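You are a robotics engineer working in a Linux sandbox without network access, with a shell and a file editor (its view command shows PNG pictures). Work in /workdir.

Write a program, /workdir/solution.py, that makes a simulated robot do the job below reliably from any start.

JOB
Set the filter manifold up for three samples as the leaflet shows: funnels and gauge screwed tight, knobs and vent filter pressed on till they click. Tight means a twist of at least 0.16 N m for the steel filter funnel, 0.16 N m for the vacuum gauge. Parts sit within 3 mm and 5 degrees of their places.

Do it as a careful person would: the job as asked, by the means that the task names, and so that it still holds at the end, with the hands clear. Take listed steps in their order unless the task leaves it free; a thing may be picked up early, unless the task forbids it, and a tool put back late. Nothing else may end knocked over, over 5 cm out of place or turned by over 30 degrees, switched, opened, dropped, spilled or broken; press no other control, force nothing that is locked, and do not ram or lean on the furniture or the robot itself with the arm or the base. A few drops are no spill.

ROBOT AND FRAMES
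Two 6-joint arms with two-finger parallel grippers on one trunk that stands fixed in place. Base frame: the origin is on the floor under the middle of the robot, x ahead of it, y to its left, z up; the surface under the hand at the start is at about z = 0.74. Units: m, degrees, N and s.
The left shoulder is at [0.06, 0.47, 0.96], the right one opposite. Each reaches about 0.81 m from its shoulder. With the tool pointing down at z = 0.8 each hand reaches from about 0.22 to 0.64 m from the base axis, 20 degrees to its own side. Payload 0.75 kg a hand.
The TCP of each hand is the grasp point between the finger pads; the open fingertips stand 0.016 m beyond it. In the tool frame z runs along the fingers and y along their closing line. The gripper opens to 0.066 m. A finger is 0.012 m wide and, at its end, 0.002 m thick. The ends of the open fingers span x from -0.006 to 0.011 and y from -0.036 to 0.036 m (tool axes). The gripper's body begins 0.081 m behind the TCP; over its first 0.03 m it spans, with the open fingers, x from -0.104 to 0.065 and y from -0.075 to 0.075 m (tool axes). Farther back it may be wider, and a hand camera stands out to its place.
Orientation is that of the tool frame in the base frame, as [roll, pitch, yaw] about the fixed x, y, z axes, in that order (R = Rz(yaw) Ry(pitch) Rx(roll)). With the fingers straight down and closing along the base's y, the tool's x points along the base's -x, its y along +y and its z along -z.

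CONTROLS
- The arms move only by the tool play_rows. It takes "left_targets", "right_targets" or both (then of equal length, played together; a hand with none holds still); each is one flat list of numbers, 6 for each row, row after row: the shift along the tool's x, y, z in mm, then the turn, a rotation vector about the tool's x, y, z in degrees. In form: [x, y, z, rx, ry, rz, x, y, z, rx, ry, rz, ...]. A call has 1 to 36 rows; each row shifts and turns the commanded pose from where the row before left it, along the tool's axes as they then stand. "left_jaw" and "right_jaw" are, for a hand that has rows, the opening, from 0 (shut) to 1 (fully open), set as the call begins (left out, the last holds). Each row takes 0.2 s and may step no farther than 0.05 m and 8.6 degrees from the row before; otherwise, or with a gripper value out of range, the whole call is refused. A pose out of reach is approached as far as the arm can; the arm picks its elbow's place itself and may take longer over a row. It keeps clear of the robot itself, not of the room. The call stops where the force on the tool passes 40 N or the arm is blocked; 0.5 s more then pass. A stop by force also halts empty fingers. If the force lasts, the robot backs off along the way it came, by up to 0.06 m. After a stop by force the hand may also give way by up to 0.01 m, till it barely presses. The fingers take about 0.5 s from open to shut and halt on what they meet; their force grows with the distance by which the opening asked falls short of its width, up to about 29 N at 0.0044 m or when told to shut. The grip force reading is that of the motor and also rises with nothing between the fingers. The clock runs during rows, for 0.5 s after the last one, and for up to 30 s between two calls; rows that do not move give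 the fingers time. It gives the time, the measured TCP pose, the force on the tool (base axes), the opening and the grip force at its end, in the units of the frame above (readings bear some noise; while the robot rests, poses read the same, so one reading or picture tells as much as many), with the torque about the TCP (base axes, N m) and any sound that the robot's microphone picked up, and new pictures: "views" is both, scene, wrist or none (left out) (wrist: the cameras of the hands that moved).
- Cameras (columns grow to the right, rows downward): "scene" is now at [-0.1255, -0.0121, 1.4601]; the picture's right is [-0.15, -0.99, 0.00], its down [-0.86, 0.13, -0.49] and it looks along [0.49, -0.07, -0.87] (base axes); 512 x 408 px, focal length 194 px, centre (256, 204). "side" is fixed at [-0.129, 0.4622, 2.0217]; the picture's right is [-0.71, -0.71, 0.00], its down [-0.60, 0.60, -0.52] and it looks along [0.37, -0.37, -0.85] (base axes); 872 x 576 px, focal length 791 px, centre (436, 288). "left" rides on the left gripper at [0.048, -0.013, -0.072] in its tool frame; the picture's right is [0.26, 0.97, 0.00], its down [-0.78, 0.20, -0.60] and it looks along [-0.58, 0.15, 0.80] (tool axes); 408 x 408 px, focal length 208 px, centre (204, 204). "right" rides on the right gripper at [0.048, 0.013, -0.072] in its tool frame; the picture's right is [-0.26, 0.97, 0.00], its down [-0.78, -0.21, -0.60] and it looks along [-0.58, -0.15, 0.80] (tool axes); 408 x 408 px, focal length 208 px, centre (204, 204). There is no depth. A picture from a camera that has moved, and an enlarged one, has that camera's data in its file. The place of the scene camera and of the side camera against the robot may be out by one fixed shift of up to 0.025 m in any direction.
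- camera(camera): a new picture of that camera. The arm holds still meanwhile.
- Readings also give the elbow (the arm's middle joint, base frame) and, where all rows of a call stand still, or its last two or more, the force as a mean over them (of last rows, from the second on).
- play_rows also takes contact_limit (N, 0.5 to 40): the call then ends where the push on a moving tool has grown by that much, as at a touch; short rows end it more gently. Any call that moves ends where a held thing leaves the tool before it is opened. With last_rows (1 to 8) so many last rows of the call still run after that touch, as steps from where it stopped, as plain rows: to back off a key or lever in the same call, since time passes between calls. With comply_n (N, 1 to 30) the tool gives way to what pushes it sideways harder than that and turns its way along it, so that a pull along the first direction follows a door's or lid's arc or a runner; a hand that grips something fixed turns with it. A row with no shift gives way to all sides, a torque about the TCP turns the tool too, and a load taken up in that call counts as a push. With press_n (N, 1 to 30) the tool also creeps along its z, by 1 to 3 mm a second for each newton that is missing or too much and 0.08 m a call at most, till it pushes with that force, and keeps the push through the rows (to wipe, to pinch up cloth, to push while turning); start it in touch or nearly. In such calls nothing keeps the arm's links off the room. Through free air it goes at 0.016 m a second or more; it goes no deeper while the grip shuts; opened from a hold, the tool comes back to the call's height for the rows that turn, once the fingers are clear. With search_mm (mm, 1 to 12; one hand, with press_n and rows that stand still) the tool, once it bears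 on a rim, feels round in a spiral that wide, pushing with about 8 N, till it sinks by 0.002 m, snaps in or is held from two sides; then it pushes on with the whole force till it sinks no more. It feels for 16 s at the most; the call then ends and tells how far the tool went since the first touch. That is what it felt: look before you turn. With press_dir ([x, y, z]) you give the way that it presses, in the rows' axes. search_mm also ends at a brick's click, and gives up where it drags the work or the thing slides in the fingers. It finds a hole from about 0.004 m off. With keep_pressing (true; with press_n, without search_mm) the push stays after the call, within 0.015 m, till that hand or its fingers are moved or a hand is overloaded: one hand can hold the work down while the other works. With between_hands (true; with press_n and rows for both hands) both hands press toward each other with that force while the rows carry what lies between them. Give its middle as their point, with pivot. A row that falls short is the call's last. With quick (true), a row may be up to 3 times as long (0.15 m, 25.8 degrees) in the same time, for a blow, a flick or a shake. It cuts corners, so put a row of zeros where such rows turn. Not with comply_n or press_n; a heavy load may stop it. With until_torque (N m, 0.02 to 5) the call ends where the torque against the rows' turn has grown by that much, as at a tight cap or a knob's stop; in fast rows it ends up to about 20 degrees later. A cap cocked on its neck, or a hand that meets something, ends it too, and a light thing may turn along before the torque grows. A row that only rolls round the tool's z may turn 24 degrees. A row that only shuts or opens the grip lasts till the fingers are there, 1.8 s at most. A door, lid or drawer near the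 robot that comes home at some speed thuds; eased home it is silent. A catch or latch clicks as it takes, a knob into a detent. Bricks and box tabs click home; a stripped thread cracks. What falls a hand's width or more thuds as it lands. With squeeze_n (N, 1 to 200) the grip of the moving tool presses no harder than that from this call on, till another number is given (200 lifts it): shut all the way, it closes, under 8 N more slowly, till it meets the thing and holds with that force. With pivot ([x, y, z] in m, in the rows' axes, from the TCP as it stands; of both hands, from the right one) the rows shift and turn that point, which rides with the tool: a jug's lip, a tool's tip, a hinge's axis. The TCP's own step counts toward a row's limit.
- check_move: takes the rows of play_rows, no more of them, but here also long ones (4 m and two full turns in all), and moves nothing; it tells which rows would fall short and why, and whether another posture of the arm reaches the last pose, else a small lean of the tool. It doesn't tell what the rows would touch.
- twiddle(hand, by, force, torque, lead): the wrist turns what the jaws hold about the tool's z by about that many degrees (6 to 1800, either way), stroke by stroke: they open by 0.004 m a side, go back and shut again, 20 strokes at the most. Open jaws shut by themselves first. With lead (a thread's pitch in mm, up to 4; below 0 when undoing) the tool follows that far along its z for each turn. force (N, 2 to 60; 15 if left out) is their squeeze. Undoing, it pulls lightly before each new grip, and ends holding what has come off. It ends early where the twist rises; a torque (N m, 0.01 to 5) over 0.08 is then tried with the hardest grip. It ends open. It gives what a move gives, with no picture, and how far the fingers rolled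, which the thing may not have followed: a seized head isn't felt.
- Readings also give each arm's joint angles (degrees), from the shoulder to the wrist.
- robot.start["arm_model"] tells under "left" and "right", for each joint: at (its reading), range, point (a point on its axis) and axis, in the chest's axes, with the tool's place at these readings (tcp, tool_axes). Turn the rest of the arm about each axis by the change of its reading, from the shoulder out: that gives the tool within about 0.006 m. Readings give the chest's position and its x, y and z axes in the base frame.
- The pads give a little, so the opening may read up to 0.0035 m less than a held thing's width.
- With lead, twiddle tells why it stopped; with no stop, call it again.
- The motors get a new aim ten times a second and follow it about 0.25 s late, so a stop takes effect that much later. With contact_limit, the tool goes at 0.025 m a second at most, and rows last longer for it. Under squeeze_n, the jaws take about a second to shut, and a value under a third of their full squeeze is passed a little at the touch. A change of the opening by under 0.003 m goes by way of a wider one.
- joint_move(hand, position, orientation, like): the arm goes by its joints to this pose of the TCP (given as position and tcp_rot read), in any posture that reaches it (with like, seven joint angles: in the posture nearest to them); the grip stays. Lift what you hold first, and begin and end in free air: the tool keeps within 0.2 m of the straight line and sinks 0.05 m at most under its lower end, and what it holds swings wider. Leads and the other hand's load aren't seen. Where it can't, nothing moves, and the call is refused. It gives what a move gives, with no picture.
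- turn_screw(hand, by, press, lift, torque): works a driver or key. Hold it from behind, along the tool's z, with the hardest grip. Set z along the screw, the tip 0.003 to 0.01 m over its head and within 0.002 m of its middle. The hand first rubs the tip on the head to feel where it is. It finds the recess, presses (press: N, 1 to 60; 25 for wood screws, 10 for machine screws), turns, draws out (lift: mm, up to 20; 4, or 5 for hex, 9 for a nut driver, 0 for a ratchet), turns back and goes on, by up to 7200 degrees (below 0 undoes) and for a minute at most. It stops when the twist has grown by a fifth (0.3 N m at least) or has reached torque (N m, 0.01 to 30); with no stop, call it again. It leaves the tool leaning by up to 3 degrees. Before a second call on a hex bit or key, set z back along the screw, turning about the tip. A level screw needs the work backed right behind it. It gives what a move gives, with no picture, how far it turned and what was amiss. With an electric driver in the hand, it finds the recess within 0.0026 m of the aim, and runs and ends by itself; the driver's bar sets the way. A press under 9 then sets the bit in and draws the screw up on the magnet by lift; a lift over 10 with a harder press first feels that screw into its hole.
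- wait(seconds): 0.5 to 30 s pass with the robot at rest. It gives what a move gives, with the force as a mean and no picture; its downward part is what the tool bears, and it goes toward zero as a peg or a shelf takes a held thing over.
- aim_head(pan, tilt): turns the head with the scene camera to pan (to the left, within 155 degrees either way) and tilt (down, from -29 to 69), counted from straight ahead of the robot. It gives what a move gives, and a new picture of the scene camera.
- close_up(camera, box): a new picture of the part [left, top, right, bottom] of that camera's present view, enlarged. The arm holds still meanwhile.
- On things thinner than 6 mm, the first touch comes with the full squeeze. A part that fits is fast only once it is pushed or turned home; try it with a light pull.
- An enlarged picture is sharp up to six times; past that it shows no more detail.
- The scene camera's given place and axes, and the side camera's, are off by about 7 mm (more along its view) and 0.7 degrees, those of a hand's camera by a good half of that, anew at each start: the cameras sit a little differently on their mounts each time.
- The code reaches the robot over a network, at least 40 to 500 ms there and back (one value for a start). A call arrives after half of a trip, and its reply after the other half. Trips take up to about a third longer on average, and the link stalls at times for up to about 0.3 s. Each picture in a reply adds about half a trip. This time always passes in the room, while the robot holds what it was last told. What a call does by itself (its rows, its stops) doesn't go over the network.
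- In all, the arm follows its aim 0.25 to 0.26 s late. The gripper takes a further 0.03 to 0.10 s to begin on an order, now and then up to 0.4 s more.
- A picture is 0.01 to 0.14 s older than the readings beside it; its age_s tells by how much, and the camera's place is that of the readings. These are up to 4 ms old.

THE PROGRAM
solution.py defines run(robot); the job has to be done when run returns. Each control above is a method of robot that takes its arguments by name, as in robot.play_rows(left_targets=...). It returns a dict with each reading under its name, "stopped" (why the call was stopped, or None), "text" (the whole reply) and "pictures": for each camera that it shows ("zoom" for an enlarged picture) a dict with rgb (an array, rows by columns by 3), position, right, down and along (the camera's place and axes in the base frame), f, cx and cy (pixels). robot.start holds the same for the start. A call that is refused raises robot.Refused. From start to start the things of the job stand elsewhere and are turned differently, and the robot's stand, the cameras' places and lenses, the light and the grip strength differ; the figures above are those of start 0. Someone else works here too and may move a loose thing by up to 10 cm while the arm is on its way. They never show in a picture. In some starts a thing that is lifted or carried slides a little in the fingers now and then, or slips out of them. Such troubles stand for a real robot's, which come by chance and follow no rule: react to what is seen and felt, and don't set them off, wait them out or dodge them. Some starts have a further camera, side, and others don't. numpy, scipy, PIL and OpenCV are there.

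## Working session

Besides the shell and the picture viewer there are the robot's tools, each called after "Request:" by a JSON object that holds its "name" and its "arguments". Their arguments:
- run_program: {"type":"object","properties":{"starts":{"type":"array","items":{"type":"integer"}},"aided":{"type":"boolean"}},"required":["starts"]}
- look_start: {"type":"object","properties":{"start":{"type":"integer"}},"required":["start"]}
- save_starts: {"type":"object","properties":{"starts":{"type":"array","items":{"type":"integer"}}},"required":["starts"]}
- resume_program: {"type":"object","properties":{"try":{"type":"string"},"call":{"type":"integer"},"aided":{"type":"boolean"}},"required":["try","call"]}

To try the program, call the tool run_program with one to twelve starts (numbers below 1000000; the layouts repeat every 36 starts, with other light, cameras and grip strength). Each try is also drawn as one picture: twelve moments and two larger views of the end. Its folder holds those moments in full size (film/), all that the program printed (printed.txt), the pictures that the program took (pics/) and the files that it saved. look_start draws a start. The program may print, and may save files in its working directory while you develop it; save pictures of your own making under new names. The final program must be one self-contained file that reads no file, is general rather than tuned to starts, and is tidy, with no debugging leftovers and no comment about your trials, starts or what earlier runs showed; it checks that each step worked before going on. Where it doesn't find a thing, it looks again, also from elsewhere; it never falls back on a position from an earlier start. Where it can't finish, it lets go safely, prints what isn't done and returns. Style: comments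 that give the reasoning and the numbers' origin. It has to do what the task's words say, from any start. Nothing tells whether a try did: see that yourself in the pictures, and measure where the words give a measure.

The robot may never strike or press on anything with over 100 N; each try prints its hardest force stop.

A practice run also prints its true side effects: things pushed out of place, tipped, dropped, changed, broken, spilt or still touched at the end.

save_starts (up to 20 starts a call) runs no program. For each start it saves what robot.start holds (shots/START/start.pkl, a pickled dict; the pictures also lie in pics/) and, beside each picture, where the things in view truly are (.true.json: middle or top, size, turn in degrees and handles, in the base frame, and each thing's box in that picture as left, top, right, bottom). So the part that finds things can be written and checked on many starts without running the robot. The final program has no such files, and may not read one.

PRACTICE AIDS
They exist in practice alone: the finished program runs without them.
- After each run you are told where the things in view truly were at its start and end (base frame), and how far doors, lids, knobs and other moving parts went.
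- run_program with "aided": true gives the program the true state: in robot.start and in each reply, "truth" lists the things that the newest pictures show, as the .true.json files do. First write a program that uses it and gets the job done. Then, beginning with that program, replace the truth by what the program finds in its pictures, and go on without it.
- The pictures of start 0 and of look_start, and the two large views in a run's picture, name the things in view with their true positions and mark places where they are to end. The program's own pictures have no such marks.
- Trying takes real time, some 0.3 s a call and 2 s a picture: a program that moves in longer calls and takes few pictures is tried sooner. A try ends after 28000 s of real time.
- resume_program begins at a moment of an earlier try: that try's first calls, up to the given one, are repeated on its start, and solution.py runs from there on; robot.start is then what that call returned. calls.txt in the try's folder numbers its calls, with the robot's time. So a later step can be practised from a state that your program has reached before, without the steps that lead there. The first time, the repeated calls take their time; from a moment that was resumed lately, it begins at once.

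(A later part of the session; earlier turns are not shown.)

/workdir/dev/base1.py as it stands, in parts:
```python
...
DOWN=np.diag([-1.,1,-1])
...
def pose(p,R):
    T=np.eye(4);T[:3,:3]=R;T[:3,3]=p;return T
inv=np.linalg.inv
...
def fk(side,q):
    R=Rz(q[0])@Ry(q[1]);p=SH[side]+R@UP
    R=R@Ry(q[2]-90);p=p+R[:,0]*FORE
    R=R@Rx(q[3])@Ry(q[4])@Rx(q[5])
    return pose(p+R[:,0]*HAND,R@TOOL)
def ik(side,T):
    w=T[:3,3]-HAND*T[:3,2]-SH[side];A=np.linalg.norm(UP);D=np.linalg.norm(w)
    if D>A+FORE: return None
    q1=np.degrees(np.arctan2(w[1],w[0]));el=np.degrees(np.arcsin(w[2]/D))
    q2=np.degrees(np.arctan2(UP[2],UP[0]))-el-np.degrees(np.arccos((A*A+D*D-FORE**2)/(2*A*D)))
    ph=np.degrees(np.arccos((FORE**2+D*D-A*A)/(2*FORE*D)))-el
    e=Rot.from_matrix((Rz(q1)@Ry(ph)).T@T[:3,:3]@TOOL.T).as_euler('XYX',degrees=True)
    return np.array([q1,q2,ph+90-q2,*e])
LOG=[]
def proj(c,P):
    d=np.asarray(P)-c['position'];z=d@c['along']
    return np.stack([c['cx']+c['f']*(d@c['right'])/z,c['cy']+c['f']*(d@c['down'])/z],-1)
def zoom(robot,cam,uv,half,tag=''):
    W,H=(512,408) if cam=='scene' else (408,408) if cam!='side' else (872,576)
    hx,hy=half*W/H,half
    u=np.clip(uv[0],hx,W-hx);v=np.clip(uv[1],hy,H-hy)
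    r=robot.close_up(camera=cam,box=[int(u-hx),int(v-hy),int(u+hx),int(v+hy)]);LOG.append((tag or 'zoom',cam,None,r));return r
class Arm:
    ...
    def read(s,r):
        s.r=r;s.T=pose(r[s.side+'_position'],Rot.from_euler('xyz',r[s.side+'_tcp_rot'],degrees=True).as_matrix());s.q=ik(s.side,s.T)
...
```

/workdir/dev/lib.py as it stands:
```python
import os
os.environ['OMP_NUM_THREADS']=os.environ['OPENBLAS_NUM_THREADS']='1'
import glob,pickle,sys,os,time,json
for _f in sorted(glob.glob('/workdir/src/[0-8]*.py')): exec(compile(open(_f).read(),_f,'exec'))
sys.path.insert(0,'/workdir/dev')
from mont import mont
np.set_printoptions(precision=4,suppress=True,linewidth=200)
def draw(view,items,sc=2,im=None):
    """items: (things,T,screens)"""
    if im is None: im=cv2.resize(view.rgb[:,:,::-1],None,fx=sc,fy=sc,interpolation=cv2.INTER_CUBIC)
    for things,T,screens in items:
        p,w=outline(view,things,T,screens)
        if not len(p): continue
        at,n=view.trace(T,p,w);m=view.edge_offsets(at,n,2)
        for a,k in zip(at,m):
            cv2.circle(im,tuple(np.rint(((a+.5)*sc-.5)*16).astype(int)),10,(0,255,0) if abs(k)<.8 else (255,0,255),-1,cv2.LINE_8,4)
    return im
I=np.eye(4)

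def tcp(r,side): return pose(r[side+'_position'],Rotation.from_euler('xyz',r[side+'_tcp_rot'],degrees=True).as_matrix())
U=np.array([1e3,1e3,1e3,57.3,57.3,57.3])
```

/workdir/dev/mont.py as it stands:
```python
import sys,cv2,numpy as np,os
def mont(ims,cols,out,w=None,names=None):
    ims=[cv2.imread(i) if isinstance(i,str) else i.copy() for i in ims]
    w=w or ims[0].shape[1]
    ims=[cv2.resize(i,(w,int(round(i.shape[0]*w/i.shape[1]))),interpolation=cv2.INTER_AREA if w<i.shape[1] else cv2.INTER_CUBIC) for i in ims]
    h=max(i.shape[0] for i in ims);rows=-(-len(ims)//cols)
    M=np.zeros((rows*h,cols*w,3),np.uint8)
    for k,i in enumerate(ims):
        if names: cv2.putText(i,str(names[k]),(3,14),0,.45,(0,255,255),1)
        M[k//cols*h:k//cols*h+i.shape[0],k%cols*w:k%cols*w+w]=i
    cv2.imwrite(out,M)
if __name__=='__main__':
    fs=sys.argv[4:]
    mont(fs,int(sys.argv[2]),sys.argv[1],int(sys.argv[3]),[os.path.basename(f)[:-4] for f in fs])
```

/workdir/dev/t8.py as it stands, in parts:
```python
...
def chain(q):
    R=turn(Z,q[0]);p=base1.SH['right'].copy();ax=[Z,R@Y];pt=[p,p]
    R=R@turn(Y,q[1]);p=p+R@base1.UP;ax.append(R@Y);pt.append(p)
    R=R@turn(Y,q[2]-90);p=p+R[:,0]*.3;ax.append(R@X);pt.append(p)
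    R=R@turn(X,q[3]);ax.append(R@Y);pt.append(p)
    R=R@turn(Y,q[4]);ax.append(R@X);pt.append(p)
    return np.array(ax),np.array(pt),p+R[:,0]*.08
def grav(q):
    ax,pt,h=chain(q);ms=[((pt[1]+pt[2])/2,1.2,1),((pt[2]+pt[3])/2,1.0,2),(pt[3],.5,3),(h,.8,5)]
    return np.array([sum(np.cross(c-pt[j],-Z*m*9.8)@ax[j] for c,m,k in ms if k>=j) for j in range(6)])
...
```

```bash
cd /workdir/dev && cat > t9.py <<'E'
from lib import *
import base1
exec(open('t8.py').read().split('for name in')[0])
for s in (0,2,3,7):
    L=[l for l in pickle.load(open(f'../runs/005_start{s}/log.pkl','rb')) if l[2] is not None and l[1]=='right']
    E=[];TQ=[];D=[];G=[];prev=None
    for tag,side,qc,r in L:
        T=tcp(r,side);q=base1.ik(side,T);ax,pt,_=chain(q)
        tq=np.cross(ax,T[:3,3]-pt)@r[side+'_wrist_force']+ax@r[side+'_ft_torque']
        if prev is not None: E.append(q-qc);TQ.append(tq);D.append(q-prev);G.append(grav(q))
        prev=q
    E,TQ,D,G=map(np.array,(E,TQ,D,G));print(s,len(E))
    for j in range(6):
        A=np.c_[np.radians(E[:,j]),np.ones(len(E))];x=np.linalg.lstsq(A,TQ[:,j],rcond=None)[0]
        p,m=D[:,j]>.3,D[:,j]<-.3
        print(j,x.round(2),(TQ[:,j]-A@x).std().round(3),'e+ %.2f %.2f e- %.2f %.2f'%(E[p,j].mean(),E[p,j].std(),E[m,j].mean(),E[m,j].std()))
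print(L[3][-1]['text'])
print([k for k in L[3][-1]])
E
python t9.py
```

```text
0 44
0 [13.26  0.01] 0.263 e+ -0.26 0.30 e- 0.11 0.50
1 [1.87 0.02] 0.29 e+ 0.32 0.33 e- 1.38 0.63
2 [68.81 -0.12] 0.482 e+ -0.25 0.27 e- 0.66 0.35
3 [ 0.19 -0.01] 0.106 e+ -1.61 0.55 e- -1.05 0.25
4 [0.59 0.01] 0.417 e+ -0.02 0.29 e- 0.36 0.42
5 [ 1.91 -0.02] 0.03 e+ 0.15 0.42 e- 0.72 0.47
2 44
0 [28.62  0.01] 0.23 e+ -0.22 0.16 e- 0.21 0.14
1 [9.88 0.03] 0.325 e+ -0.27 0.19 e- 0.83 0.31
2 [60.44  0.34] 0.572 e+ -0.52 0.24 e- 0.07 0.46
3 [ 2.15 -0.  ] 0.1 e+ 0.38 0.32 e- 0.16 0.72
4 [9.05 0.04] 0.425 e+ -0.08 0.33 e- 0.03 0.37
5 [2.01 0.01] 0.029 e+ -0.30 0.57 e- 0.02 0.35
3 44
0 [18.08  0.03] 0.232 e+ -0.27 0.11 e- 0.18 0.20
1 [9.11 0.07] 0.279 e+ -0.29 0.30 e- 0.88 0.23
2 [50.37  0.3 ] 0.634 e+ -0.50 0.20 e- 0.09 0.36
3 [ 3.57 -0.04] 0.089 e+ 0.30 0.31 e- 0.08 0.69
4 [43.98 -0.04] 0.394 e+ 0.16 0.30 e- 0.04 0.30
5 [2.5 0. ] 0.032 e+ -0.25 0.61 e- 0.10 0.37
7 44
0 [-12.65  -0.05] 0.26 e+ -0.26 0.22 e- 0.13 0.18
1 [ 9.76 -0.03] 0.249 e+ 0.20 0.24 e- 1.41 0.28
2 [57.74 -0.02] 0.479 e+ -0.10 0.30 e- 0.66 0.23
3 [-0.44 -0.03] 0.1 e+ -1.49 0.62 e- -0.98 0.38
4 [8.37 0.1 ] 0.409 e+ 0.05 0.21 e- 0.13 0.29
5 [ 3.02 -0.02] 0.028 e+ -0.02 0.36 e- 0.90 0.42
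t: 16.0
left_position: [0.3001, 0.4495, 0.9986]
left_tcp_rot: [-179.8, 0.0, 179.8]
left_wrist_force: [1.3, 0.3, 0.7]
left_ft_torque: [0.0, 0.01, 0.04]
left_grip_width: 0.0661
left_grasp_force: 0.0
left_joint angles: [4.7, -21.0, 0.0, 123.2, 0.2, 77.9, 4.4]
left_elbow: [0.0081, 0.4739, 1.2609]
right_position: [0.4205, -0.354, 0.8988]
right_tcp_rot: [179.4, -0.7, -50.5]
right_wrist_force: [0.6, 0.0, 0.2]
right_ft_torque: [-0.01, 0.04, -0.03]
right_grip_width: 0.0661
right_grasp_force: 0.2
right_joint angles: [18.3, 11.2, 0.0, 107.5, -1.0, 61.6, -110.8]
right_elbow: [0.1708, -0.4331, 1.2429]
right joints allow a turn about the tool's z of: [280.0, -60.0]
chest position: [-0.0001, 0.0001, 0.9601]
chest axes: [[1.0, 0.0, 0.0], [0.0, 1.0, 0.0], [0.0, 0.0, 1.0]]
head pan, tilt: [-8.7, 52.6]
['stopped', 'text', 't', 'left_position', 'left_tcp_rot', 'left_wrist_force', 'left_ft_torque', 'left_grip_width', 'left_grasp_force', 'left_joint angles', 'left_elbow', 'right_position', 'right_tcp_rot', 'right_wrist_force', 'right_ft_torque', 'right_grip_width', 'right_grasp_force', 'right_joint angles', 'right_elbow', "right joints allow a turn about the tool's z of", 'chest position', 'chest axes', 'head pan, tilt', 'truth', 'pictures']
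```

```bash
cd /workdir && (cat dev/base1.py; cat <<'E'
def jm(a,p,R,tag):
    q=ik(a.side,pose(p,R));like=np.insert(q*([-1,1,1,-1,1,-1] if a.side=='left' else 1),2,0)
    r=a.robot.joint_move(hand=a.side,position=list(map(float,p)),orientation=Rot.from_matrix(R).as_euler('xyz',degrees=True).tolist(),like=like.tolist())
    a.qc=q;a.read(r);LOG.append((tag,a.side,q.copy(),r));print(tag,r['t'],np.round(a.q-q,2),r['stopped'])
def run(robot):
    a=Arm(robot,'right');l=Arm(robot,'left');LOG.append(('start',None,None,robot.start))
    jm(l,[.3,.55,1.02],DOWN,'park');jm(a,[.27,-.68,1.02],DOWN,'park')
    r=robot.aim_head(pan=-15,tilt=55);LOG.append(('scene',None,None,r));c=r['pictures']['scene']
    for x0,x1 in ((.15,.45),(.45,.75)):
        for y0,y1 in ((.02,.48),(-.44,.02),(-.9,-.44)):
            P=proj(c,[(x,y,z) for x in (x0,x1) for y in (y0,y1) for z in (.74,.80 if x0>.2 else .74)])
            b=np.r_[np.maximum(P.min(0),0),np.minimum(P.max(0),[512,408])].astype(int).tolist()
            r=robot.close_up(camera='scene',box=b);LOG.append(('tile',None,None,r));z=r['pictures']['zoom'];print(b,z['f'],z['cx'],z['cy'])
    rng=np.random.default_rng(1)
    for p in ([.4,-.3,.95],[.45,-.1,.95]):
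        jm(a,p,DOWN,'jm');jm(a,np.array(p)+[0,0,.01],DOWN,'jm');q0=a.qc.copy()
        for i in range(10):
            q=q0+rng.choice([-1,1],6)*rng.uniform(1,3,6);n=(1,3,8)[i%3];rows=[];A=fk('right',a.qc)
            for k in range(n):
                B=fk('right',a.qc+(q-a.qc)*(k+1)/n);D=inv(A)@B;A=B
                rows+=list(D[:3,3]*1000)+list(Rot.from_matrix(D[:3,:3]).as_rotvec(degrees=True))
            r=robot.play_rows(right_targets=[float(x) for x in rows]);a.qc=q;LOG.append(('m%d'%n,'right',q.copy(),r))
            r=robot.wait(seconds=1);LOG.append(('w','right',q.copy(),r))
    pickle.dump(LOG,open('log.pkl','wb'))
    print('\n'*3000)
E
) > solution.py
```

```text
(no output)
```

Request:
{"name": "run_program", "arguments": {"starts": [1,4,5,6,8,9,10,11,12,13]}}

```text
start 1: the program crashed; ended at 28 s after 24 calls; force stops 0; side effects: none; picture: runs/007_start1/film.png
truly, at the start (base frame, m): steel filter support middle [0.257, -0.172, 0.746], turned -3.0 degrees; green membrane holder middle [0.272, 0.288, 0.745], turned -177.0 degrees; red seal ring middle [0.359, -0.567, 0.745], turned 33.0 degrees; funnel lid middle [0.547, -0.478, 0.753], turned -71.0 degrees; steel filter support middle [0.279, 0.118, 0.746], turned 97.0 degrees; green membrane holder middle [0.272, 0.197, 0.745], turned -86.0 degrees; red seal ring middle [0.232, -0.695, 0.745], turned 12.0 degrees; funnel lid middle [0.586, -0.735, 0.753], turned 93.0 degrees; steel filter support middle [0.597, 0.085, 0.746], turned 17.0 degrees; green membrane holder middle [0.557, -0.013, 0.745], turned 148.0 degrees; red seal ring middle [0.467, -0.608, 0.745], turned 122.0 degrees; funnel lid middle [0.275, -0.522, 0.753], turned 74.0 degrees; steel filter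 funnel middle [0.367, 0.345, 0.786], turned -22.0 degrees; yellow valve knob middle [0.396, -0.644, 0.749], turned 43.0 degrees; steel filter funnel middle [0.289, -0.06, 0.786], turned 123.0 degrees; yellow valve knob middle [0.407, -0.459, 0.749], turned -122.0 degrees
truly, at the end (base frame, m): steel filter support middle [0.257, -0.172, 0.746], turned -3.0 degrees; green membrane holder middle [0.272, 0.288, 0.745], turned -177.0 degrees; red seal ring middle [0.359, -0.567, 0.745], turned 33.0 degrees; funnel lid middle [0.547, -0.478, 0.753], turned -71.0 degrees; steel filter support middle [0.279, 0.118, 0.746], turned 97.0 degrees; green membrane holder middle [0.272, 0.197, 0.745], turned -86.0 degrees; red seal ring middle [0.232, -0.695, 0.745], turned 12.0 degrees; funnel lid middle [0.586, -0.735, 0.753], turned 93.0 degrees; steel filter support middle [0.597, 0.085, 0.746], turned 17.0 degrees; green membrane holder middle [0.557, -0.013, 0.745], turned 148.0 degrees; red seal ring middle [0.467, -0.608, 0.745], turned 122.0 degrees; funnel lid middle [0.275, -0.522, 0.753], turned 74.0 degrees; steel filter funnel middle [0.367, 0.345, 0.786], turned -22.0 degrees; yellow valve knob middle [0.396, -0.644, 0.749], turned 43.0 degrees; steel filter funnel middle [0.289, -0.06, 0.786], turned 123.0 degrees; yellow valve knob middle [0.407, -0.459, 0.749], turned -122.0 degrees
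park 1.9 [-0.17  0.82  0.18 -0.07  0.08 -0.06] None
park 4.7 [0.17 0.97 0.15 0.15 0.01 0.26] None
[37, 196, 216, 325] 755.8 626.4 42.4
[201, 170, 365, 279] 824.9 171.7 140.0
[325, 148, 490, 241] 819.9 -214.1 233.5
[44, 127, 201, 226] 861.7 691.4 293.7
[187, 108, 329, 196] 952.7 248.8 391.5
[297, 91, 442, 170] 933.0 -144.8 463.5
jm 9.2 [-0.2   0.21  1.03 -0.06  0.01 -0.38] None
jm 10.0 [-0.24  0.83  1.33 -0.06 -0.46 -0.34] None
Traceback (most recent call last):
  File "solution.py", line 78, in run
    r=robot.play_rows(right_targets=[float(x) for x in rows]);a.qc=q;LOG.append(('m%d'%n,'right',q.copy(),r))
Refused: row 1 steps farther than a row can; nothing moved

start 4: the program crashed; ended at 36 s after 24 calls; force stops 0; side effects: none; picture: runs/007_start4/film.png
truly, at the start (base frame, m): steel filter support middle [0.244, 0.321, 0.746], turned -65.0 degrees; green membrane holder middle [0.32, 0.279, 0.745], turned -94.0 degrees; red seal ring middle [0.24, -0.304, 0.745], turned -42.0 degrees; funnel lid middle [0.342, -0.571, 0.753], turned -114.0 degrees; steel filter support middle [0.328, 0.049, 0.746], turned -101.0 degrees; green membrane holder middle [0.265, -0.049, 0.745], turned 88.0 degrees; red seal ring middle [0.423, -0.586, 0.745], turned -98.0 degrees; funnel lid middle [0.355, -0.679, 0.753], turned -150.0 degrees; steel filter support middle [0.346, 0.197, 0.746], turned 149.0 degrees; green membrane holder middle [0.411, 0.127, 0.745], turned -173.0 degrees; red seal ring middle [0.511, -0.589, 0.745], turned 112.0 degrees; funnel lid middle [0.278, -0.772, 0.753], turned 150.0 degrees; steel filter funnel middle [0.438, 0.313, 0.786], turned -131.0 degrees; yellow valve knob middle [0.279, -0.188, 0.749], turned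 -143.0 degrees; steel filter funnel middle [0.507, 0.086, 0.786], turned 40.0 degrees; yellow valve knob middle [0.535, -0.499, 0.749], turned 7.0 degrees
truly, at the end (base frame, m): steel filter support middle [0.244, 0.321, 0.746], turned -65.0 degrees; green membrane holder middle [0.32, 0.279, 0.745], turned -94.0 degrees; red seal ring middle [0.24, -0.304, 0.745], turned -42.0 degrees; funnel lid middle [0.342, -0.571, 0.753], turned -114.0 degrees; steel filter support middle [0.328, 0.049, 0.746], turned -101.0 degrees; green membrane holder middle [0.265, -0.049, 0.745], turned 88.0 degrees; red seal ring middle [0.423, -0.586, 0.745], turned -98.0 degrees; funnel lid middle [0.355, -0.679, 0.753], turned -150.0 degrees; steel filter support middle [0.346, 0.197, 0.746], turned 149.0 degrees; green membrane holder middle [0.411, 0.127, 0.745], turned -173.0 degrees; red seal ring middle [0.511, -0.589, 0.745], turned 112.0 degrees; funnel lid middle [0.278, -0.772, 0.753], turned 150.0 degrees; steel filter funnel middle [0.438, 0.313, 0.786], turned -131.0 degrees; yellow valve knob middle [0.279, -0.188, 0.749], turned -143.0 degrees; steel filter funnel middle [0.507, 0.086, 0.786], turned 40.0 degrees; yellow valve knob middle [0.535, -0.499, 0.749], turned 7.0 degrees
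park 1.7 [-0.54  0.81  0.04  0.22  0.13 -0.47] None
park 4.8 [ 0.4   1.13 -0.03 -0.07  0.24  0.22] None
[77, 198, 223, 304] 754.0 627.7 39.2
[210, 177, 344, 266] 821.5 175.8 137.1
[311, 159, 446, 235] 815.4 -208.6 230.5
[82, 142, 210, 223] 860.0 696.0 290.0
[199, 127, 314, 198] 957.2 253.8 388.8
[289, 113, 406, 177] 940.8 -144.4 462.2
jm 12.4 [-0.17  0.3   0.94 -0.1   0.14 -0.25] None
jm 13.5 [-0.2   0.92  1.04 -0.06 -0.04 -0.29] None
Traceback (most recent call last):
  File "solution.py", line 78, in run
    r=robot.play_rows(right_targets=[float(x) for x in rows]);a.qc=q;LOG.append(('m%d'%n,'right',q.copy(),r))
Refused: row 1 steps farther than a row can; nothing moved

start 5: the program crashed; ended at 36 s after 24 calls; force stops 0; side effects: none; picture: runs/007_start5/film.png
truly, at the start (base frame, m): steel filter support middle [0.369, 0.294, 0.746], turned -14.0 degrees; green membrane holder middle [0.617, -0.062, 0.745], turned 108.0 degrees; red seal ring middle [0.606, -0.373, 0.745], turned 131.0 degrees; funnel lid middle [0.533, -0.747, 0.753], turned 97.0 degrees; steel filter support middle [0.391, 0.135, 0.746], turned 143.0 degrees; green membrane holder middle [0.34, -0.128, 0.745], turned -132.0 degrees; red seal ring middle [0.615, -0.581, 0.745], turned -164.0 degrees; funnel lid middle [0.694, -0.73, 0.753], turned 90.0 degrees; steel filter support middle [0.344, -0.034, 0.746], turned 101.0 degrees; green membrane holder middle [0.535, 0.241, 0.745], turned 52.0 degrees; red seal ring middle [0.437, -0.672, 0.745], turned 169.0 degrees; funnel lid middle [0.377, -0.536, 0.753], turned 166.0 degrees; steel filter funnel middle [0.485, 0.016, 0.786], turned 11.0 degrees; yellow valve knob middle [0.35, -0.464, 0.749],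 turned 164.0 degrees; steel filter funnel middle [0.693, 0.124, 0.786], turned 91.0 degrees; yellow valve knob middle [0.353, -0.662, 0.749], turned -48.0 degrees
truly, at the end (base frame, m): steel filter support middle [0.369, 0.294, 0.746], turned -14.0 degrees; green membrane holder middle [0.617, -0.062, 0.745], turned 108.0 degrees; red seal ring middle [0.606, -0.373, 0.745], turned 131.0 degrees; funnel lid middle [0.533, -0.747, 0.753], turned 97.0 degrees; steel filter support middle [0.391, 0.135, 0.746], turned 143.0 degrees; green membrane holder middle [0.34, -0.128, 0.745], turned -132.0 degrees; red seal ring middle [0.615, -0.581, 0.745], turned -164.0 degrees; funnel lid middle [0.694, -0.73, 0.753], turned 90.0 degrees; steel filter support middle [0.344, -0.034, 0.746], turned 101.0 degrees; green membrane holder middle [0.535, 0.241, 0.745], turned 52.0 degrees; red seal ring middle [0.437, -0.672, 0.745], turned 169.0 degrees; funnel lid middle [0.377, -0.536, 0.753], turned 166.0 degrees; steel filter funnel middle [0.485, 0.016, 0.786], turned 11.0 degrees; yellow valve knob middle [0.35, -0.464, 0.749], turned 164.0 degrees; steel filter funnel middle [0.693, 0.124, 0.786], turned 91.0 degrees; yellow valve knob middle [0.353, -0.662, 0.749], turned -48.0 degrees
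park 2.1 [-0.35  0.87  0.03  0.22  0.08 -0.28] None
park 5.2 [ 0.5   1.14  0.1  -0.13  0.04  0.43] None
[88, 198, 225, 297] 753.5 627.9 41.4
[213, 178, 338, 262] 825.8 176.1 138.5
[308, 161, 434, 233] 819.3 -211.3 232.4
[93, 145, 213, 221] 860.3 695.5 293.6
[203, 131, 311, 198] 955.8 251.3 391.3
[287, 118, 397, 178] 938.5 -144.3 464.7
jm 12.8 [-0.14  0.31  0.96 -0.1   0.12 -0.21] None
jm 13.9 [-0.15  0.89  1.01 -0.05 -0.19 -0.14] None
Traceback (most recent call last):
  File "solution.py", line 78, in run
    r=robot.play_rows(right_targets=[float(x) for x in rows]);a.qc=q;LOG.append(('m%d'%n,'right',q.copy(),r))
Refused: row 1 steps farther than a row can; nothing moved

start 6: the program crashed; ended at 30 s after 24 calls; force stops 0; side effects: none; picture: runs/007_start6/film.png
truly, at the start (base frame, m): steel filter support middle [0.319, 0.126, 0.746], turned 180.0 degrees; green membrane holder middle [0.249, 0.234, 0.745], turned 124.0 degrees; red seal ring middle [0.293, -0.765, 0.745], turned -141.0 degrees; funnel lid middle [0.503, -0.413, 0.753], turned 106.0 degrees; steel filter support middle [0.326, 0.041, 0.746], turned -58.0 degrees; green membrane holder middle [0.518, 0.057, 0.745], turned -93.0 degrees; red seal ring middle [0.546, -0.541, 0.745], turned 175.0 degrees; funnel lid middle [0.348, -0.681, 0.753], turned 58.0 degrees; steel filter support middle [0.243, 0.126, 0.746], turned 108.0 degrees; green membrane holder middle [0.418, 0.1, 0.745], turned -118.0 degrees; red seal ring middle [0.597, -0.668, 0.745], turned -161.0 degrees; funnel lid middle [0.361, -0.546, 0.753], turned -118.0 degrees; steel filter funnel middle [0.554, -0.043, 0.786], turned -85.0 degrees; yellow valve knob middle [0.191, -0.742, 0.749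], turned -70.0 degrees; steel filter funnel middle [0.254, -0.149, 0.786], turned -30.0 degrees; yellow valve knob middle [0.216, -0.569, 0.749], turned 59.0 degrees
truly, at the end (base frame, m): steel filter support middle [0.319, 0.126, 0.746], turned 180.0 degrees; green membrane holder middle [0.249, 0.234, 0.745], turned 124.0 degrees; red seal ring middle [0.293, -0.765, 0.745], turned -141.0 degrees; funnel lid middle [0.503, -0.413, 0.753], turned 106.0 degrees; steel filter support middle [0.326, 0.041, 0.746], turned -58.0 degrees; green membrane holder middle [0.518, 0.057, 0.745], turned -93.0 degrees; red seal ring middle [0.546, -0.541, 0.745], turned 175.0 degrees; funnel lid middle [0.348, -0.681, 0.753], turned 58.0 degrees; steel filter support middle [0.243, 0.126, 0.746], turned 108.0 degrees; green membrane holder middle [0.418, 0.1, 0.745], turned -118.0 degrees; red seal ring middle [0.597, -0.668, 0.745], turned -161.0 degrees; funnel lid middle [0.361, -0.546, 0.753], turned -118.0 degrees; steel filter funnel middle [0.554, -0.043, 0.786], turned -85.0 degrees; yellow valve knob middle [0.191, -0.742, 0.749], turned -70.0 degrees; steel filter funnel middle [0.254, -0.149, 0.786], turned -30.0 degrees; yellow valve knob middle [0.216, -0.569, 0.749], turned 59.0 degrees
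park 2.4 [-0.26  0.78  0.15 -0.06  0.15 -0.05] None
park 5.1 [ 0.33  1.07  0.11 -0.06  0.03  0.35] None
[82, 198, 224, 300] 754.9 627.4 41.7
[212, 177, 342, 264] 824.5 173.3 139.0
[310, 159, 441, 234] 818.3 -211.1 233.3
[87, 143, 212, 222] 857.5 692.2 292.1
[201, 128, 313, 198] 957.1 251.4 391.4
[288, 115, 403, 177] 932.1 -142.5 462.2
jm 10.2 [-0.27  0.28  1.03  0.04  0.13 -0.39] None
jm 11.1 [-0.23  0.91  1.08  0.04 -0.11 -0.26] None
Traceback (most recent call last):
  File "solution.py", line 78, in run
    r=robot.play_rows(right_targets=[float(x) for x in rows]);a.qc=q;LOG.append(('m%d'%n,'right',q.copy(),r))
Refused: row 1 steps farther than a row can; nothing moved

start 8: the program crashed; ended at 32 s after 24 calls; force stops 0; side effects: none; picture: runs/007_start8/film.png
truly, at the start (base frame, m): steel filter support middle [0.484, 0.137, 0.746], turned -145.0 degrees; green membrane holder middle [0.396, 0.272, 0.745], turned 102.0 degrees; red seal ring middle [0.294, -0.432, 0.745], turned -43.0 degrees; funnel lid middle [0.499, -0.808, 0.753], turned -32.0 degrees; steel filter support middle [0.288, -0.019, 0.746], turned 7.0 degrees; green membrane holder middle [0.558, 0.063, 0.745], turned 14.0 degrees; red seal ring middle [0.506, -0.58, 0.745], turned -66.0 degrees; funnel lid middle [0.359, -0.637, 0.753], turned -77.0 degrees; steel filter support middle [0.526, 0.219, 0.746], turned 52.0 degrees; green membrane holder middle [0.255, 0.095, 0.745], turned 113.0 degrees; red seal ring middle [0.299, -0.78, 0.745], turned 152.0 degrees; funnel lid middle [0.686, -0.609, 0.753], turned 130.0 degrees; steel filter funnel middle [0.345, 0.119, 0.786], turned 177.0 degrees; yellow valve knob middle [0.279, -0.535, 0.749], turned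 -40.0 degrees; steel filter funnel middle [0.615, -0.067, 0.786], turned 17.0 degrees; yellow valve knob middle [0.408, -0.744, 0.749], turned -121.0 degrees
truly, at the end (base frame, m): steel filter support middle [0.484, 0.137, 0.746], turned -145.0 degrees; green membrane holder middle [0.396, 0.272, 0.745], turned 102.0 degrees; red seal ring middle [0.294, -0.432, 0.745], turned -43.0 degrees; funnel lid middle [0.499, -0.808, 0.753], turned -32.0 degrees; steel filter support middle [0.288, -0.019, 0.746], turned 7.0 degrees; green membrane holder middle [0.558, 0.063, 0.745], turned 14.0 degrees; red seal ring middle [0.506, -0.58, 0.745], turned -66.0 degrees; funnel lid middle [0.359, -0.637, 0.753], turned -77.0 degrees; steel filter support middle [0.526, 0.219, 0.746], turned 52.0 degrees; green membrane holder middle [0.255, 0.095, 0.745], turned 113.0 degrees; red seal ring middle [0.299, -0.78, 0.745], turned 152.0 degrees; funnel lid middle [0.686, -0.609, 0.753], turned 130.0 degrees; steel filter funnel middle [0.345, 0.119, 0.786], turned 177.0 degrees; yellow valve knob middle [0.279, -0.535, 0.749], turned -40.0 degrees; steel filter funnel middle [0.615, -0.067, 0.786], turned 17.0 degrees; yellow valve knob middle [0.408, -0.744, 0.749], turned -121.0 degrees
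park 2.0 [-0.3   0.78  0.11  0.12  0.12 -0.23] None
park 4.9 [0.14 1.07 0.05 0.07 0.08 0.14] None
[57, 198, 219, 315] 756.1 628.9 38.1
[206, 174, 354, 273] 827.6 173.0 136.5
[318, 154, 468, 238] 816.6 -211.6 231.3
[63, 135, 206, 225] 856.6 691.0 289.9
[193, 118, 321, 198] 956.9 252.0 388.0
[293, 103, 424, 174] 935.0 -144.6 460.0
jm 10.9 [-0.2   0.23  1.02  0.03  0.18 -0.52] None
jm 11.9 [-0.2   0.84  1.01  0.03 -0.19 -0.42] None
Traceback (most recent call last):
  File "solution.py", line 78, in run
    r=robot.play_rows(right_targets=[float(x) for x in rows]);a.qc=q;LOG.append(('m%d'%n,'right',q.copy(),r))
Refused: row 1 steps farther than a row can; nothing moved

start 9: the program crashed; ended at 29 s after 24 calls; force stops 0; side effects: none; picture: runs/007_start9/film.png
truly, at the start (base frame, m): steel filter support middle [0.573, -0.047, 0.746], turned -5.0 degrees; green membrane holder middle [0.279, -0.257, 0.745], turned 146.0 degrees; red seal ring middle [0.423, -0.691, 0.745], turned -63.0 degrees; funnel lid middle [0.566, -0.298, 0.753], turned -34.0 degrees; steel filter support middle [0.336, 0.154, 0.746], turned 72.0 degrees; green membrane holder middle [0.603, 0.089, 0.745], turned 6.0 degrees; red seal ring middle [0.684, -0.637, 0.745], turned 6.0 degrees; funnel lid middle [0.514, -0.543, 0.753], turned 174.0 degrees; steel filter support middle [0.269, 0.133, 0.746], turned -84.0 degrees; green membrane holder middle [0.525, 0.231, 0.745], turned 11.0 degrees; red seal ring middle [0.38, -0.517, 0.745], turned 20.0 degrees; funnel lid middle [0.434, -0.786, 0.753], turned 20.0 degrees; steel filter funnel middle [0.352, 0.038, 0.786], turned -91.0 degrees; yellow valve knob middle [0.269, -0.578, 0.749], turned 27.0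 degrees; steel filter funnel middle [0.477, 0.113, 0.786], turned -6.0 degrees; yellow valve knob middle [0.354, -0.705, 0.749], turned 88.0 degrees
truly, at the end (base frame, m): steel filter support middle [0.573, -0.047, 0.746], turned -5.0 degrees; green membrane holder middle [0.279, -0.257, 0.745], turned 146.0 degrees; red seal ring middle [0.423, -0.691, 0.745], turned -63.0 degrees; funnel lid middle [0.566, -0.298, 0.753], turned -34.0 degrees; steel filter support middle [0.336, 0.154, 0.746], turned 72.0 degrees; green membrane holder middle [0.603, 0.089, 0.745], turned 6.0 degrees; red seal ring middle [0.684, -0.637, 0.745], turned 6.0 degrees; funnel lid middle [0.514, -0.543, 0.753], turned 174.0 degrees; steel filter support middle [0.269, 0.133, 0.746], turned -84.0 degrees; green membrane holder middle [0.525, 0.231, 0.745], turned 11.0 degrees; red seal ring middle [0.38, -0.517, 0.745], turned 20.0 degrees; funnel lid middle [0.434, -0.786, 0.753], turned 20.0 degrees; steel filter funnel middle [0.352, 0.038, 0.786], turned -91.0 degrees; yellow valve knob middle [0.269, -0.578, 0.749], turned 27.0 degrees; steel filter funnel middle [0.477, 0.113, 0.786], turned -6.0 degrees; yellow valve knob middle [0.354, -0.705, 0.749], turned 88.0 degrees
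park 2.2 [-0.17  0.91  0.04 -0.06  0.13  0.04] None
park 5.0 [ 0.43  1.11 -0.09 -0.14  0.25  0.36] None
[77, 198, 223, 303] 757.0 627.7 40.9
[211, 177, 345, 266] 824.8 171.9 137.1
[312, 158, 448, 235] 812.7 -210.8 232.2
[82, 141, 211, 222] 856.8 690.6 293.3
[200, 126, 315, 198] 961.1 249.3 391.0
[290, 112, 408, 177] 936.7 -147.5 462.2
jm 9.4 [-0.2   0.23  1.13 -0.06  0.12 -0.48] None
jm 10.3 [-0.2   0.76  1.13 -0.06 -0.2  -0.39] None
Traceback (most recent call last):
  File "solution.py", line 78, in run
    r=robot.play_rows(right_targets=[float(x) for x in rows]);a.qc=q;LOG.append(('m%d'%n,'right',q.copy(),r))
Refused: row 1 steps farther than a row can; nothing moved

start 10: the program crashed; ended at 30 s after 24 calls; force stops 0; side effects: none; picture: runs/007_start10/film.png
truly, at the start (base frame, m): steel filter support middle [0.284, 0.002, 0.746], turned 26.0 degrees; green membrane holder middle [0.285, -0.076, 0.745], turned 174.0 degrees; red seal ring middle [0.567, -0.32, 0.745], turned 115.0 degrees; funnel lid middle [0.558, -0.431, 0.753], turned 147.0 degrees; steel filter support middle [0.35, 0.212, 0.746], turned -11.0 degrees; green membrane holder middle [0.465, 0.022, 0.745], turned 109.0 degrees; red seal ring middle [0.29, -0.467, 0.745], turned -17.0 degrees; funnel lid middle [0.327, -0.823, 0.753], turned 94.0 degrees; steel filter support middle [0.33, 0.328, 0.746], turned -62.0 degrees; green membrane holder middle [0.614, 0.009, 0.745], turned -80.0 degrees; red seal ring middle [0.599, -0.623, 0.745], turned 122.0 degrees; funnel lid middle [0.504, -0.693, 0.753], turned -133.0 degrees; steel filter funnel middle [0.465, 0.099, 0.786], turned -90.0 degrees; yellow valve knob middle [0.514, -0.516, 0.749], turned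 -97.0 degrees; steel filter funnel middle [0.595, -0.112, 0.786], turned 8.0 degrees; yellow valve knob middle [0.25, -0.678, 0.749], turned -133.0 degrees
truly, at the end (base frame, m): steel filter support middle [0.284, 0.002, 0.746], turned 26.0 degrees; green membrane holder middle [0.285, -0.076, 0.745], turned 174.0 degrees; red seal ring middle [0.567, -0.32, 0.745], turned 115.0 degrees; funnel lid middle [0.558, -0.431, 0.753], turned 147.0 degrees; steel filter support middle [0.35, 0.212, 0.746], turned -11.0 degrees; green membrane holder middle [0.465, 0.022, 0.745], turned 109.0 degrees; red seal ring middle [0.29, -0.467, 0.745], turned -17.0 degrees; funnel lid middle [0.327, -0.823, 0.753], turned 94.0 degrees; steel filter support middle [0.33, 0.328, 0.746], turned -62.0 degrees; green membrane holder middle [0.614, 0.009, 0.745], turned -80.0 degrees; red seal ring middle [0.599, -0.623, 0.745], turned 122.0 degrees; funnel lid middle [0.504, -0.693, 0.753], turned -133.0 degrees; steel filter funnel middle [0.465, 0.099, 0.786], turned -90.0 degrees; yellow valve knob middle [0.514, -0.516, 0.749], turned -97.0 degrees; steel filter funnel middle [0.595, -0.112, 0.786], turned 8.0 degrees; yellow valve knob middle [0.25, -0.678, 0.749], turned -133.0 degrees
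park 2.0 [-0.44  0.86  0.    0.03  0.18 -0.35] None
park 3.2 [ 0.24  1.21  0.04  0.01 -0.12  0.44] None
[91, 198, 226, 296] 754.1 625.8 40.9
[214, 179, 337, 261] 827.7 174.8 137.4
[308, 162, 432, 232] 821.0 -214.7 232.9
[96, 146, 214, 221] 862.8 694.2 292.9
[204, 132, 310, 198] 960.5 251.2 392.4
[287, 120, 396, 179] 934.0 -145.6 460.0
jm 8.9 [-0.26  0.28  0.99 -0.01  0.07 -0.26] None
jm 9.8 [-0.32  0.86  1.17  0.08 -0.28 -0.35] None
Traceback (most recent call last):
  File "solution.py", line 78, in run
    r=robot.play_rows(right_targets=[float(x) for x in rows]);a.qc=q;LOG.append(('m%d'%n,'right',q.copy(),r))
Refused: row 1 steps farther than a row can; nothing moved

start 11: the program crashed; ended at 28 s after 24 calls; force stops 0; side effects: none; picture: runs/007_start11/film.png
truly, at the start (base frame, m): steel filter support middle [0.349, -0.074, 0.746], turned -22.0 degrees; green membrane holder middle [0.502, 0.129, 0.745], turned 17.0 degrees; red seal ring middle [0.544, -0.549, 0.745], turned -133.0 degrees; funnel lid middle [0.61, -0.378, 0.753], turned 117.0 degrees; steel filter support middle [0.362, 0.061, 0.746], turned -133.0 degrees; green membrane holder middle [0.661, 0.182, 0.745], turned -161.0 degrees; red seal ring middle [0.323, -0.451, 0.745], turned -52.0 degrees; funnel lid middle [0.402, -0.802, 0.753], turned -33.0 degrees; steel filter support middle [0.369, 0.181, 0.746], turned 30.0 degrees; green membrane holder middle [0.62, -0.06, 0.745], turned 118.0 degrees; red seal ring middle [0.337, -0.521, 0.745], turned -5.0 degrees; funnel lid middle [0.426, -0.609, 0.753], turned -113.0 degrees; steel filter funnel middle [0.458, 0.015, 0.786], turned -122.0 degrees; yellow valve knob middle [0.477, -0.758, 0.749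], turned -38.0 degrees; steel filter funnel middle [0.588, 0.038, 0.786], turned -151.0 degrees; yellow valve knob middle [0.522, -0.683, 0.749], turned 176.0 degrees
truly, at the end (base frame, m): steel filter support middle [0.349, -0.074, 0.746], turned -22.0 degrees; green membrane holder middle [0.502, 0.129, 0.745], turned 17.0 degrees; red seal ring middle [0.544, -0.549, 0.745], turned -133.0 degrees; funnel lid middle [0.61, -0.378, 0.753], turned 117.0 degrees; steel filter support middle [0.362, 0.061, 0.746], turned -133.0 degrees; green membrane holder middle [0.661, 0.182, 0.745], turned -161.0 degrees; red seal ring middle [0.323, -0.451, 0.745], turned -52.0 degrees; funnel lid middle [0.402, -0.802, 0.753], turned -33.0 degrees; steel filter support middle [0.369, 0.181, 0.746], turned 30.0 degrees; green membrane holder middle [0.62, -0.06, 0.745], turned 118.0 degrees; red seal ring middle [0.337, -0.521, 0.745], turned -5.0 degrees; funnel lid middle [0.426, -0.609, 0.753], turned -113.0 degrees; steel filter funnel middle [0.458, 0.015, 0.786], turned -122.0 degrees; yellow valve knob middle [0.477, -0.758, 0.749], turned -38.0 degrees; steel filter funnel middle [0.588, 0.038, 0.786], turned -151.0 degrees; yellow valve knob middle [0.522, -0.683, 0.749], turned 176.0 degrees
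park 1.9 [-0.46  0.8   0.03  0.09  0.08 -0.37] None
park 4.7 [0.25 1.08 0.08 0.07 0.04 0.14] None
[81, 198, 224, 301] 755.9 626.6 41.1
[212, 178, 343, 265] 825.1 172.0 135.6
[311, 160, 443, 234] 818.9 -213.3 231.2
[86, 143, 212, 222] 857.8 690.8 291.4
[201, 128, 314, 198] 956.5 249.2 389.8
[289, 115, 405, 178] 931.8 -145.7 457.8
jm 9.0 [-0.25  0.18  1.05  0.08  0.07 -0.48] None
jm 9.9 [-0.24  0.87  1.17  0.09 -0.3  -0.27] None
Traceback (most recent call last):
  File "solution.py", line 78, in run
    r=robot.play_rows(right_targets=[float(x) for x in rows]);a.qc=q;LOG.append(('m%d'%n,'right',q.copy(),r))
Refused: row 1 steps farther than a row can; nothing moved

start 12: the program crashed; ended at 27 s after 24 calls; force stops 0; side effects: none; picture: runs/007_start12/film.png
truly, at the start (base frame, m): steel filter support middle [0.346, -0.1, 0.746], turned -172.0 degrees; green membrane holder middle [0.641, -0.11, 0.745], turned -120.0 degrees; red seal ring middle [0.603, -0.253, 0.745], turned 111.0 degrees; funnel lid middle [0.55, -0.455, 0.753], turned -34.0 degrees; steel filter support middle [0.368, 0.204, 0.746], turned -143.0 degrees; green membrane holder middle [0.382, 0.378, 0.745], turned 28.0 degrees; red seal ring middle [0.338, -0.18, 0.745], turned 174.0 degrees; funnel lid middle [0.312, -0.446, 0.753], turned 9.0 degrees; steel filter support middle [0.38, 0.131, 0.746], turned 177.0 degrees; green membrane holder middle [0.504, 0.195, 0.745], turned 125.0 degrees; red seal ring middle [0.439, -0.609, 0.745], turned -60.0 degrees; funnel lid middle [0.565, -0.664, 0.753], turned -165.0 degrees; steel filter funnel middle [0.591, 0.136, 0.786], turned -63.0 degrees; yellow valve knob middle [0.63, -0.443, 0.749], turned -25.0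 degrees; steel filter funnel middle [0.493, 0.108, 0.786], turned -104.0 degrees; yellow valve knob middle [0.623, -0.329, 0.749], turned 65.0 degrees
truly, at the end (base frame, m): steel filter support middle [0.346, -0.1, 0.746], turned -172.0 degrees; green membrane holder middle [0.641, -0.11, 0.745], turned -120.0 degrees; red seal ring middle [0.603, -0.253, 0.745], turned 111.0 degrees; funnel lid middle [0.55, -0.455, 0.753], turned -34.0 degrees; steel filter support middle [0.368, 0.204, 0.746], turned -143.0 degrees; green membrane holder middle [0.382, 0.378, 0.745], turned 28.0 degrees; red seal ring middle [0.338, -0.18, 0.745], turned 174.0 degrees; funnel lid middle [0.312, -0.446, 0.753], turned 9.0 degrees; steel filter support middle [0.38, 0.131, 0.746], turned 177.0 degrees; green membrane holder middle [0.504, 0.195, 0.745], turned 125.0 degrees; red seal ring middle [0.439, -0.609, 0.745], turned -60.0 degrees; funnel lid middle [0.565, -0.664, 0.753], turned -165.0 degrees; steel filter funnel middle [0.591, 0.136, 0.786], turned -63.0 degrees; yellow valve knob middle [0.63, -0.443, 0.749], turned -25.0 degrees; steel filter funnel middle [0.493, 0.108, 0.786], turned -104.0 degrees; yellow valve knob middle [0.623, -0.329, 0.749], turned 65.0 degrees
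park 2.1 [-0.42  0.89  0.01  0.12  0.11 -0.34] None
park 3.2 [ 0.28  1.19 -0.05  0.01 -0.14  0.38] None
[62, 197, 220, 311] 755.8 628.7 42.0
[207, 174, 352, 271] 823.6 173.0 138.7
[317, 154, 462, 237] 823.6 -215.4 234.0
[68, 136, 207, 224] 859.2 692.5 292.4
[195, 119, 320, 197] 955.4 249.9 392.4
[292, 105, 420, 174] 933.0 -144.0 462.0
jm 7.6 [-0.23  0.33  0.95 -0.06  0.19 -0.42] None
jm 8.4 [-0.23  0.97  1.   -0.06 -0.05 -0.42] None
Traceback (most recent call last):
  File "solution.py", line 78, in run
    r=robot.play_rows(right_targets=[float(x) for x in rows]);a.qc=q;LOG.append(('m%d'%n,'right',q.copy(),r))
Refused: row 1 steps farther than a row can; nothing moved

start 13: the program crashed; ended at 32 s after 24 calls; force stops 0; side effects: none; picture: runs/007_start13/film.png
truly, at the start (base frame, m): steel filter support middle [0.491, 0.1, 0.746], turned 5.0 degrees; green membrane holder middle [0.23, -0.194, 0.745], turned 14.0 degrees; red seal ring middle [0.443, -0.691, 0.745], turned 3.0 degrees; funnel lid middle [0.327, -0.718, 0.753], turned -10.0 degrees; steel filter support middle [0.255, 0.063, 0.746], turned -71.0 degrees; green membrane holder middle [0.384, 0.184, 0.745], turned -100.0 degrees; red seal ring middle [0.397, -0.819, 0.745], turned 80.0 degrees; funnel lid middle [0.398, -0.594, 0.753], turned 143.0 degrees; steel filter support middle [0.415, 0.285, 0.746], turned -133.0 degrees; green membrane holder middle [0.267, 0.171, 0.745], turned -35.0 degrees; red seal ring middle [0.503, -0.377, 0.745], turned 24.0 degrees; funnel lid middle [0.501, -0.798, 0.753], turned -70.0 degrees; steel filter funnel middle [0.578, 0.015, 0.786], turned -103.0 degrees; yellow valve knob middle [0.234, -0.477, 0.749], turned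 115.0 degrees; steel filter funnel middle [0.582, 0.132, 0.786], turned 60.0 degrees; yellow valve knob middle [0.511, -0.643, 0.749], turned 108.0 degrees
truly, at the end (base frame, m): steel filter support middle [0.491, 0.1, 0.746], turned 5.0 degrees; green membrane holder middle [0.23, -0.194, 0.745], turned 14.0 degrees; red seal ring middle [0.443, -0.691, 0.745], turned 3.0 degrees; funnel lid middle [0.327, -0.718, 0.753], turned -10.0 degrees; steel filter support middle [0.255, 0.063, 0.746], turned -71.0 degrees; green membrane holder middle [0.384, 0.184, 0.745], turned -100.0 degrees; red seal ring middle [0.397, -0.819, 0.745], turned 80.0 degrees; funnel lid middle [0.398, -0.594, 0.753], turned 143.0 degrees; steel filter support middle [0.415, 0.285, 0.746], turned -133.0 degrees; green membrane holder middle [0.267, 0.171, 0.745], turned -35.0 degrees; red seal ring middle [0.503, -0.377, 0.745], turned 24.0 degrees; funnel lid middle [0.501, -0.798, 0.753], turned -70.0 degrees; steel filter funnel middle [0.578, 0.015, 0.786], turned -103.0 degrees; yellow valve knob middle [0.234, -0.477, 0.749], turned 115.0 degrees; steel filter funnel middle [0.582, 0.132, 0.786], turned 60.0 degrees; yellow valve knob middle [0.511, -0.643, 0.749], turned 108.0 degrees
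park 2.0 [-0.33  0.83 -0.03  0.09  0.12 -0.24] None
park 3.3 [ 0.23  1.07 -0.05 -0.21 -0.1   0.47] None
[67, 198, 221, 310] 754.0 628.4 37.8
[208, 176, 349, 270] 823.5 174.3 135.0
[315, 156, 456, 237] 823.5 -214.2 231.2
[73, 139, 208, 224] 860.1 694.0 289.3
[196, 122, 318, 198] 951.8 251.8 388.7
[290, 108, 415, 176] 929.0 -139.3 458.0
jm 9.9 [-0.15  0.27  1.16  0.05  0.01 -0.07] None
jm 10.9 [-0.18  0.9   1.05  0.09 -0.21 -0.12] None
Traceback (most recent call last):
  File "solution.py", line 78, in run
    r=robot.play_rows(right_targets=[float(x) for x in rows]);a.qc=q;LOG.append(('m%d'%n,'right',q.copy(),r))
Refused: row 1 steps farther than a row can; nothing moved
```

```bash
cd /workdir/dev && cat ../runs/007_start1/pics/004_zoom.json; cat >> lib.py <<'E'
def pic(f):
    j=json.load(open(f[:-4]+'.json'));j['rgb']=cv2.imread(f)[:,:,::-1].copy();return j
E
cat > t10.py <<'E'
from lib import *
def stitch(tiles,f=800):
    lo=np.min([(-t['cx']/t['f'],-t['cy']/t['f']) for t in tiles],0)*f
    hi=np.max([((512-t['cx'])/t['f'],(408-t['cy'])/t['f']) for t in tiles],0)*f
    size=(hi-lo).astype(int);out=np.zeros((size[1],size[0],3),np.uint8)
    for t in tiles:
        k=f/t['f'];A=np.array([[k,0,-lo[0]-.5-k*(t['cx']-.5)],[0,k,-lo[1]-.5-k*(t['cy']-.5)]])
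        cv2.warpAffine(t['rgb'],A,tuple(size),out,cv2.INTER_LINEAR,cv2.BORDER_TRANSPARENT)
    return out
ims=[]
for s in (1,4,5,6,8,9,10,11,12,13):
    T=[pic(f) for f in sorted(glob.glob(f'../runs/007_start{s}/pics/*zoom.png'))]
    ims.append(stitch(T)[:,:,::-1])
print(ims[0].shape)
mont(ims,2,'../v/a.png',900)
E
python t10.py
```

```text
{"position": [-0.1191, -0.0234, 1.4683], "right": [-0.2568, -0.9665, 0.0], "down": [-0.7929, 0.2107, -0.5718], "along": [0.5526, -0.1468, -0.8204], "f": 755.8, "cx": 626.4, "cy": 42.4, "age_s": 0.044}(784, 1371, 3)
```

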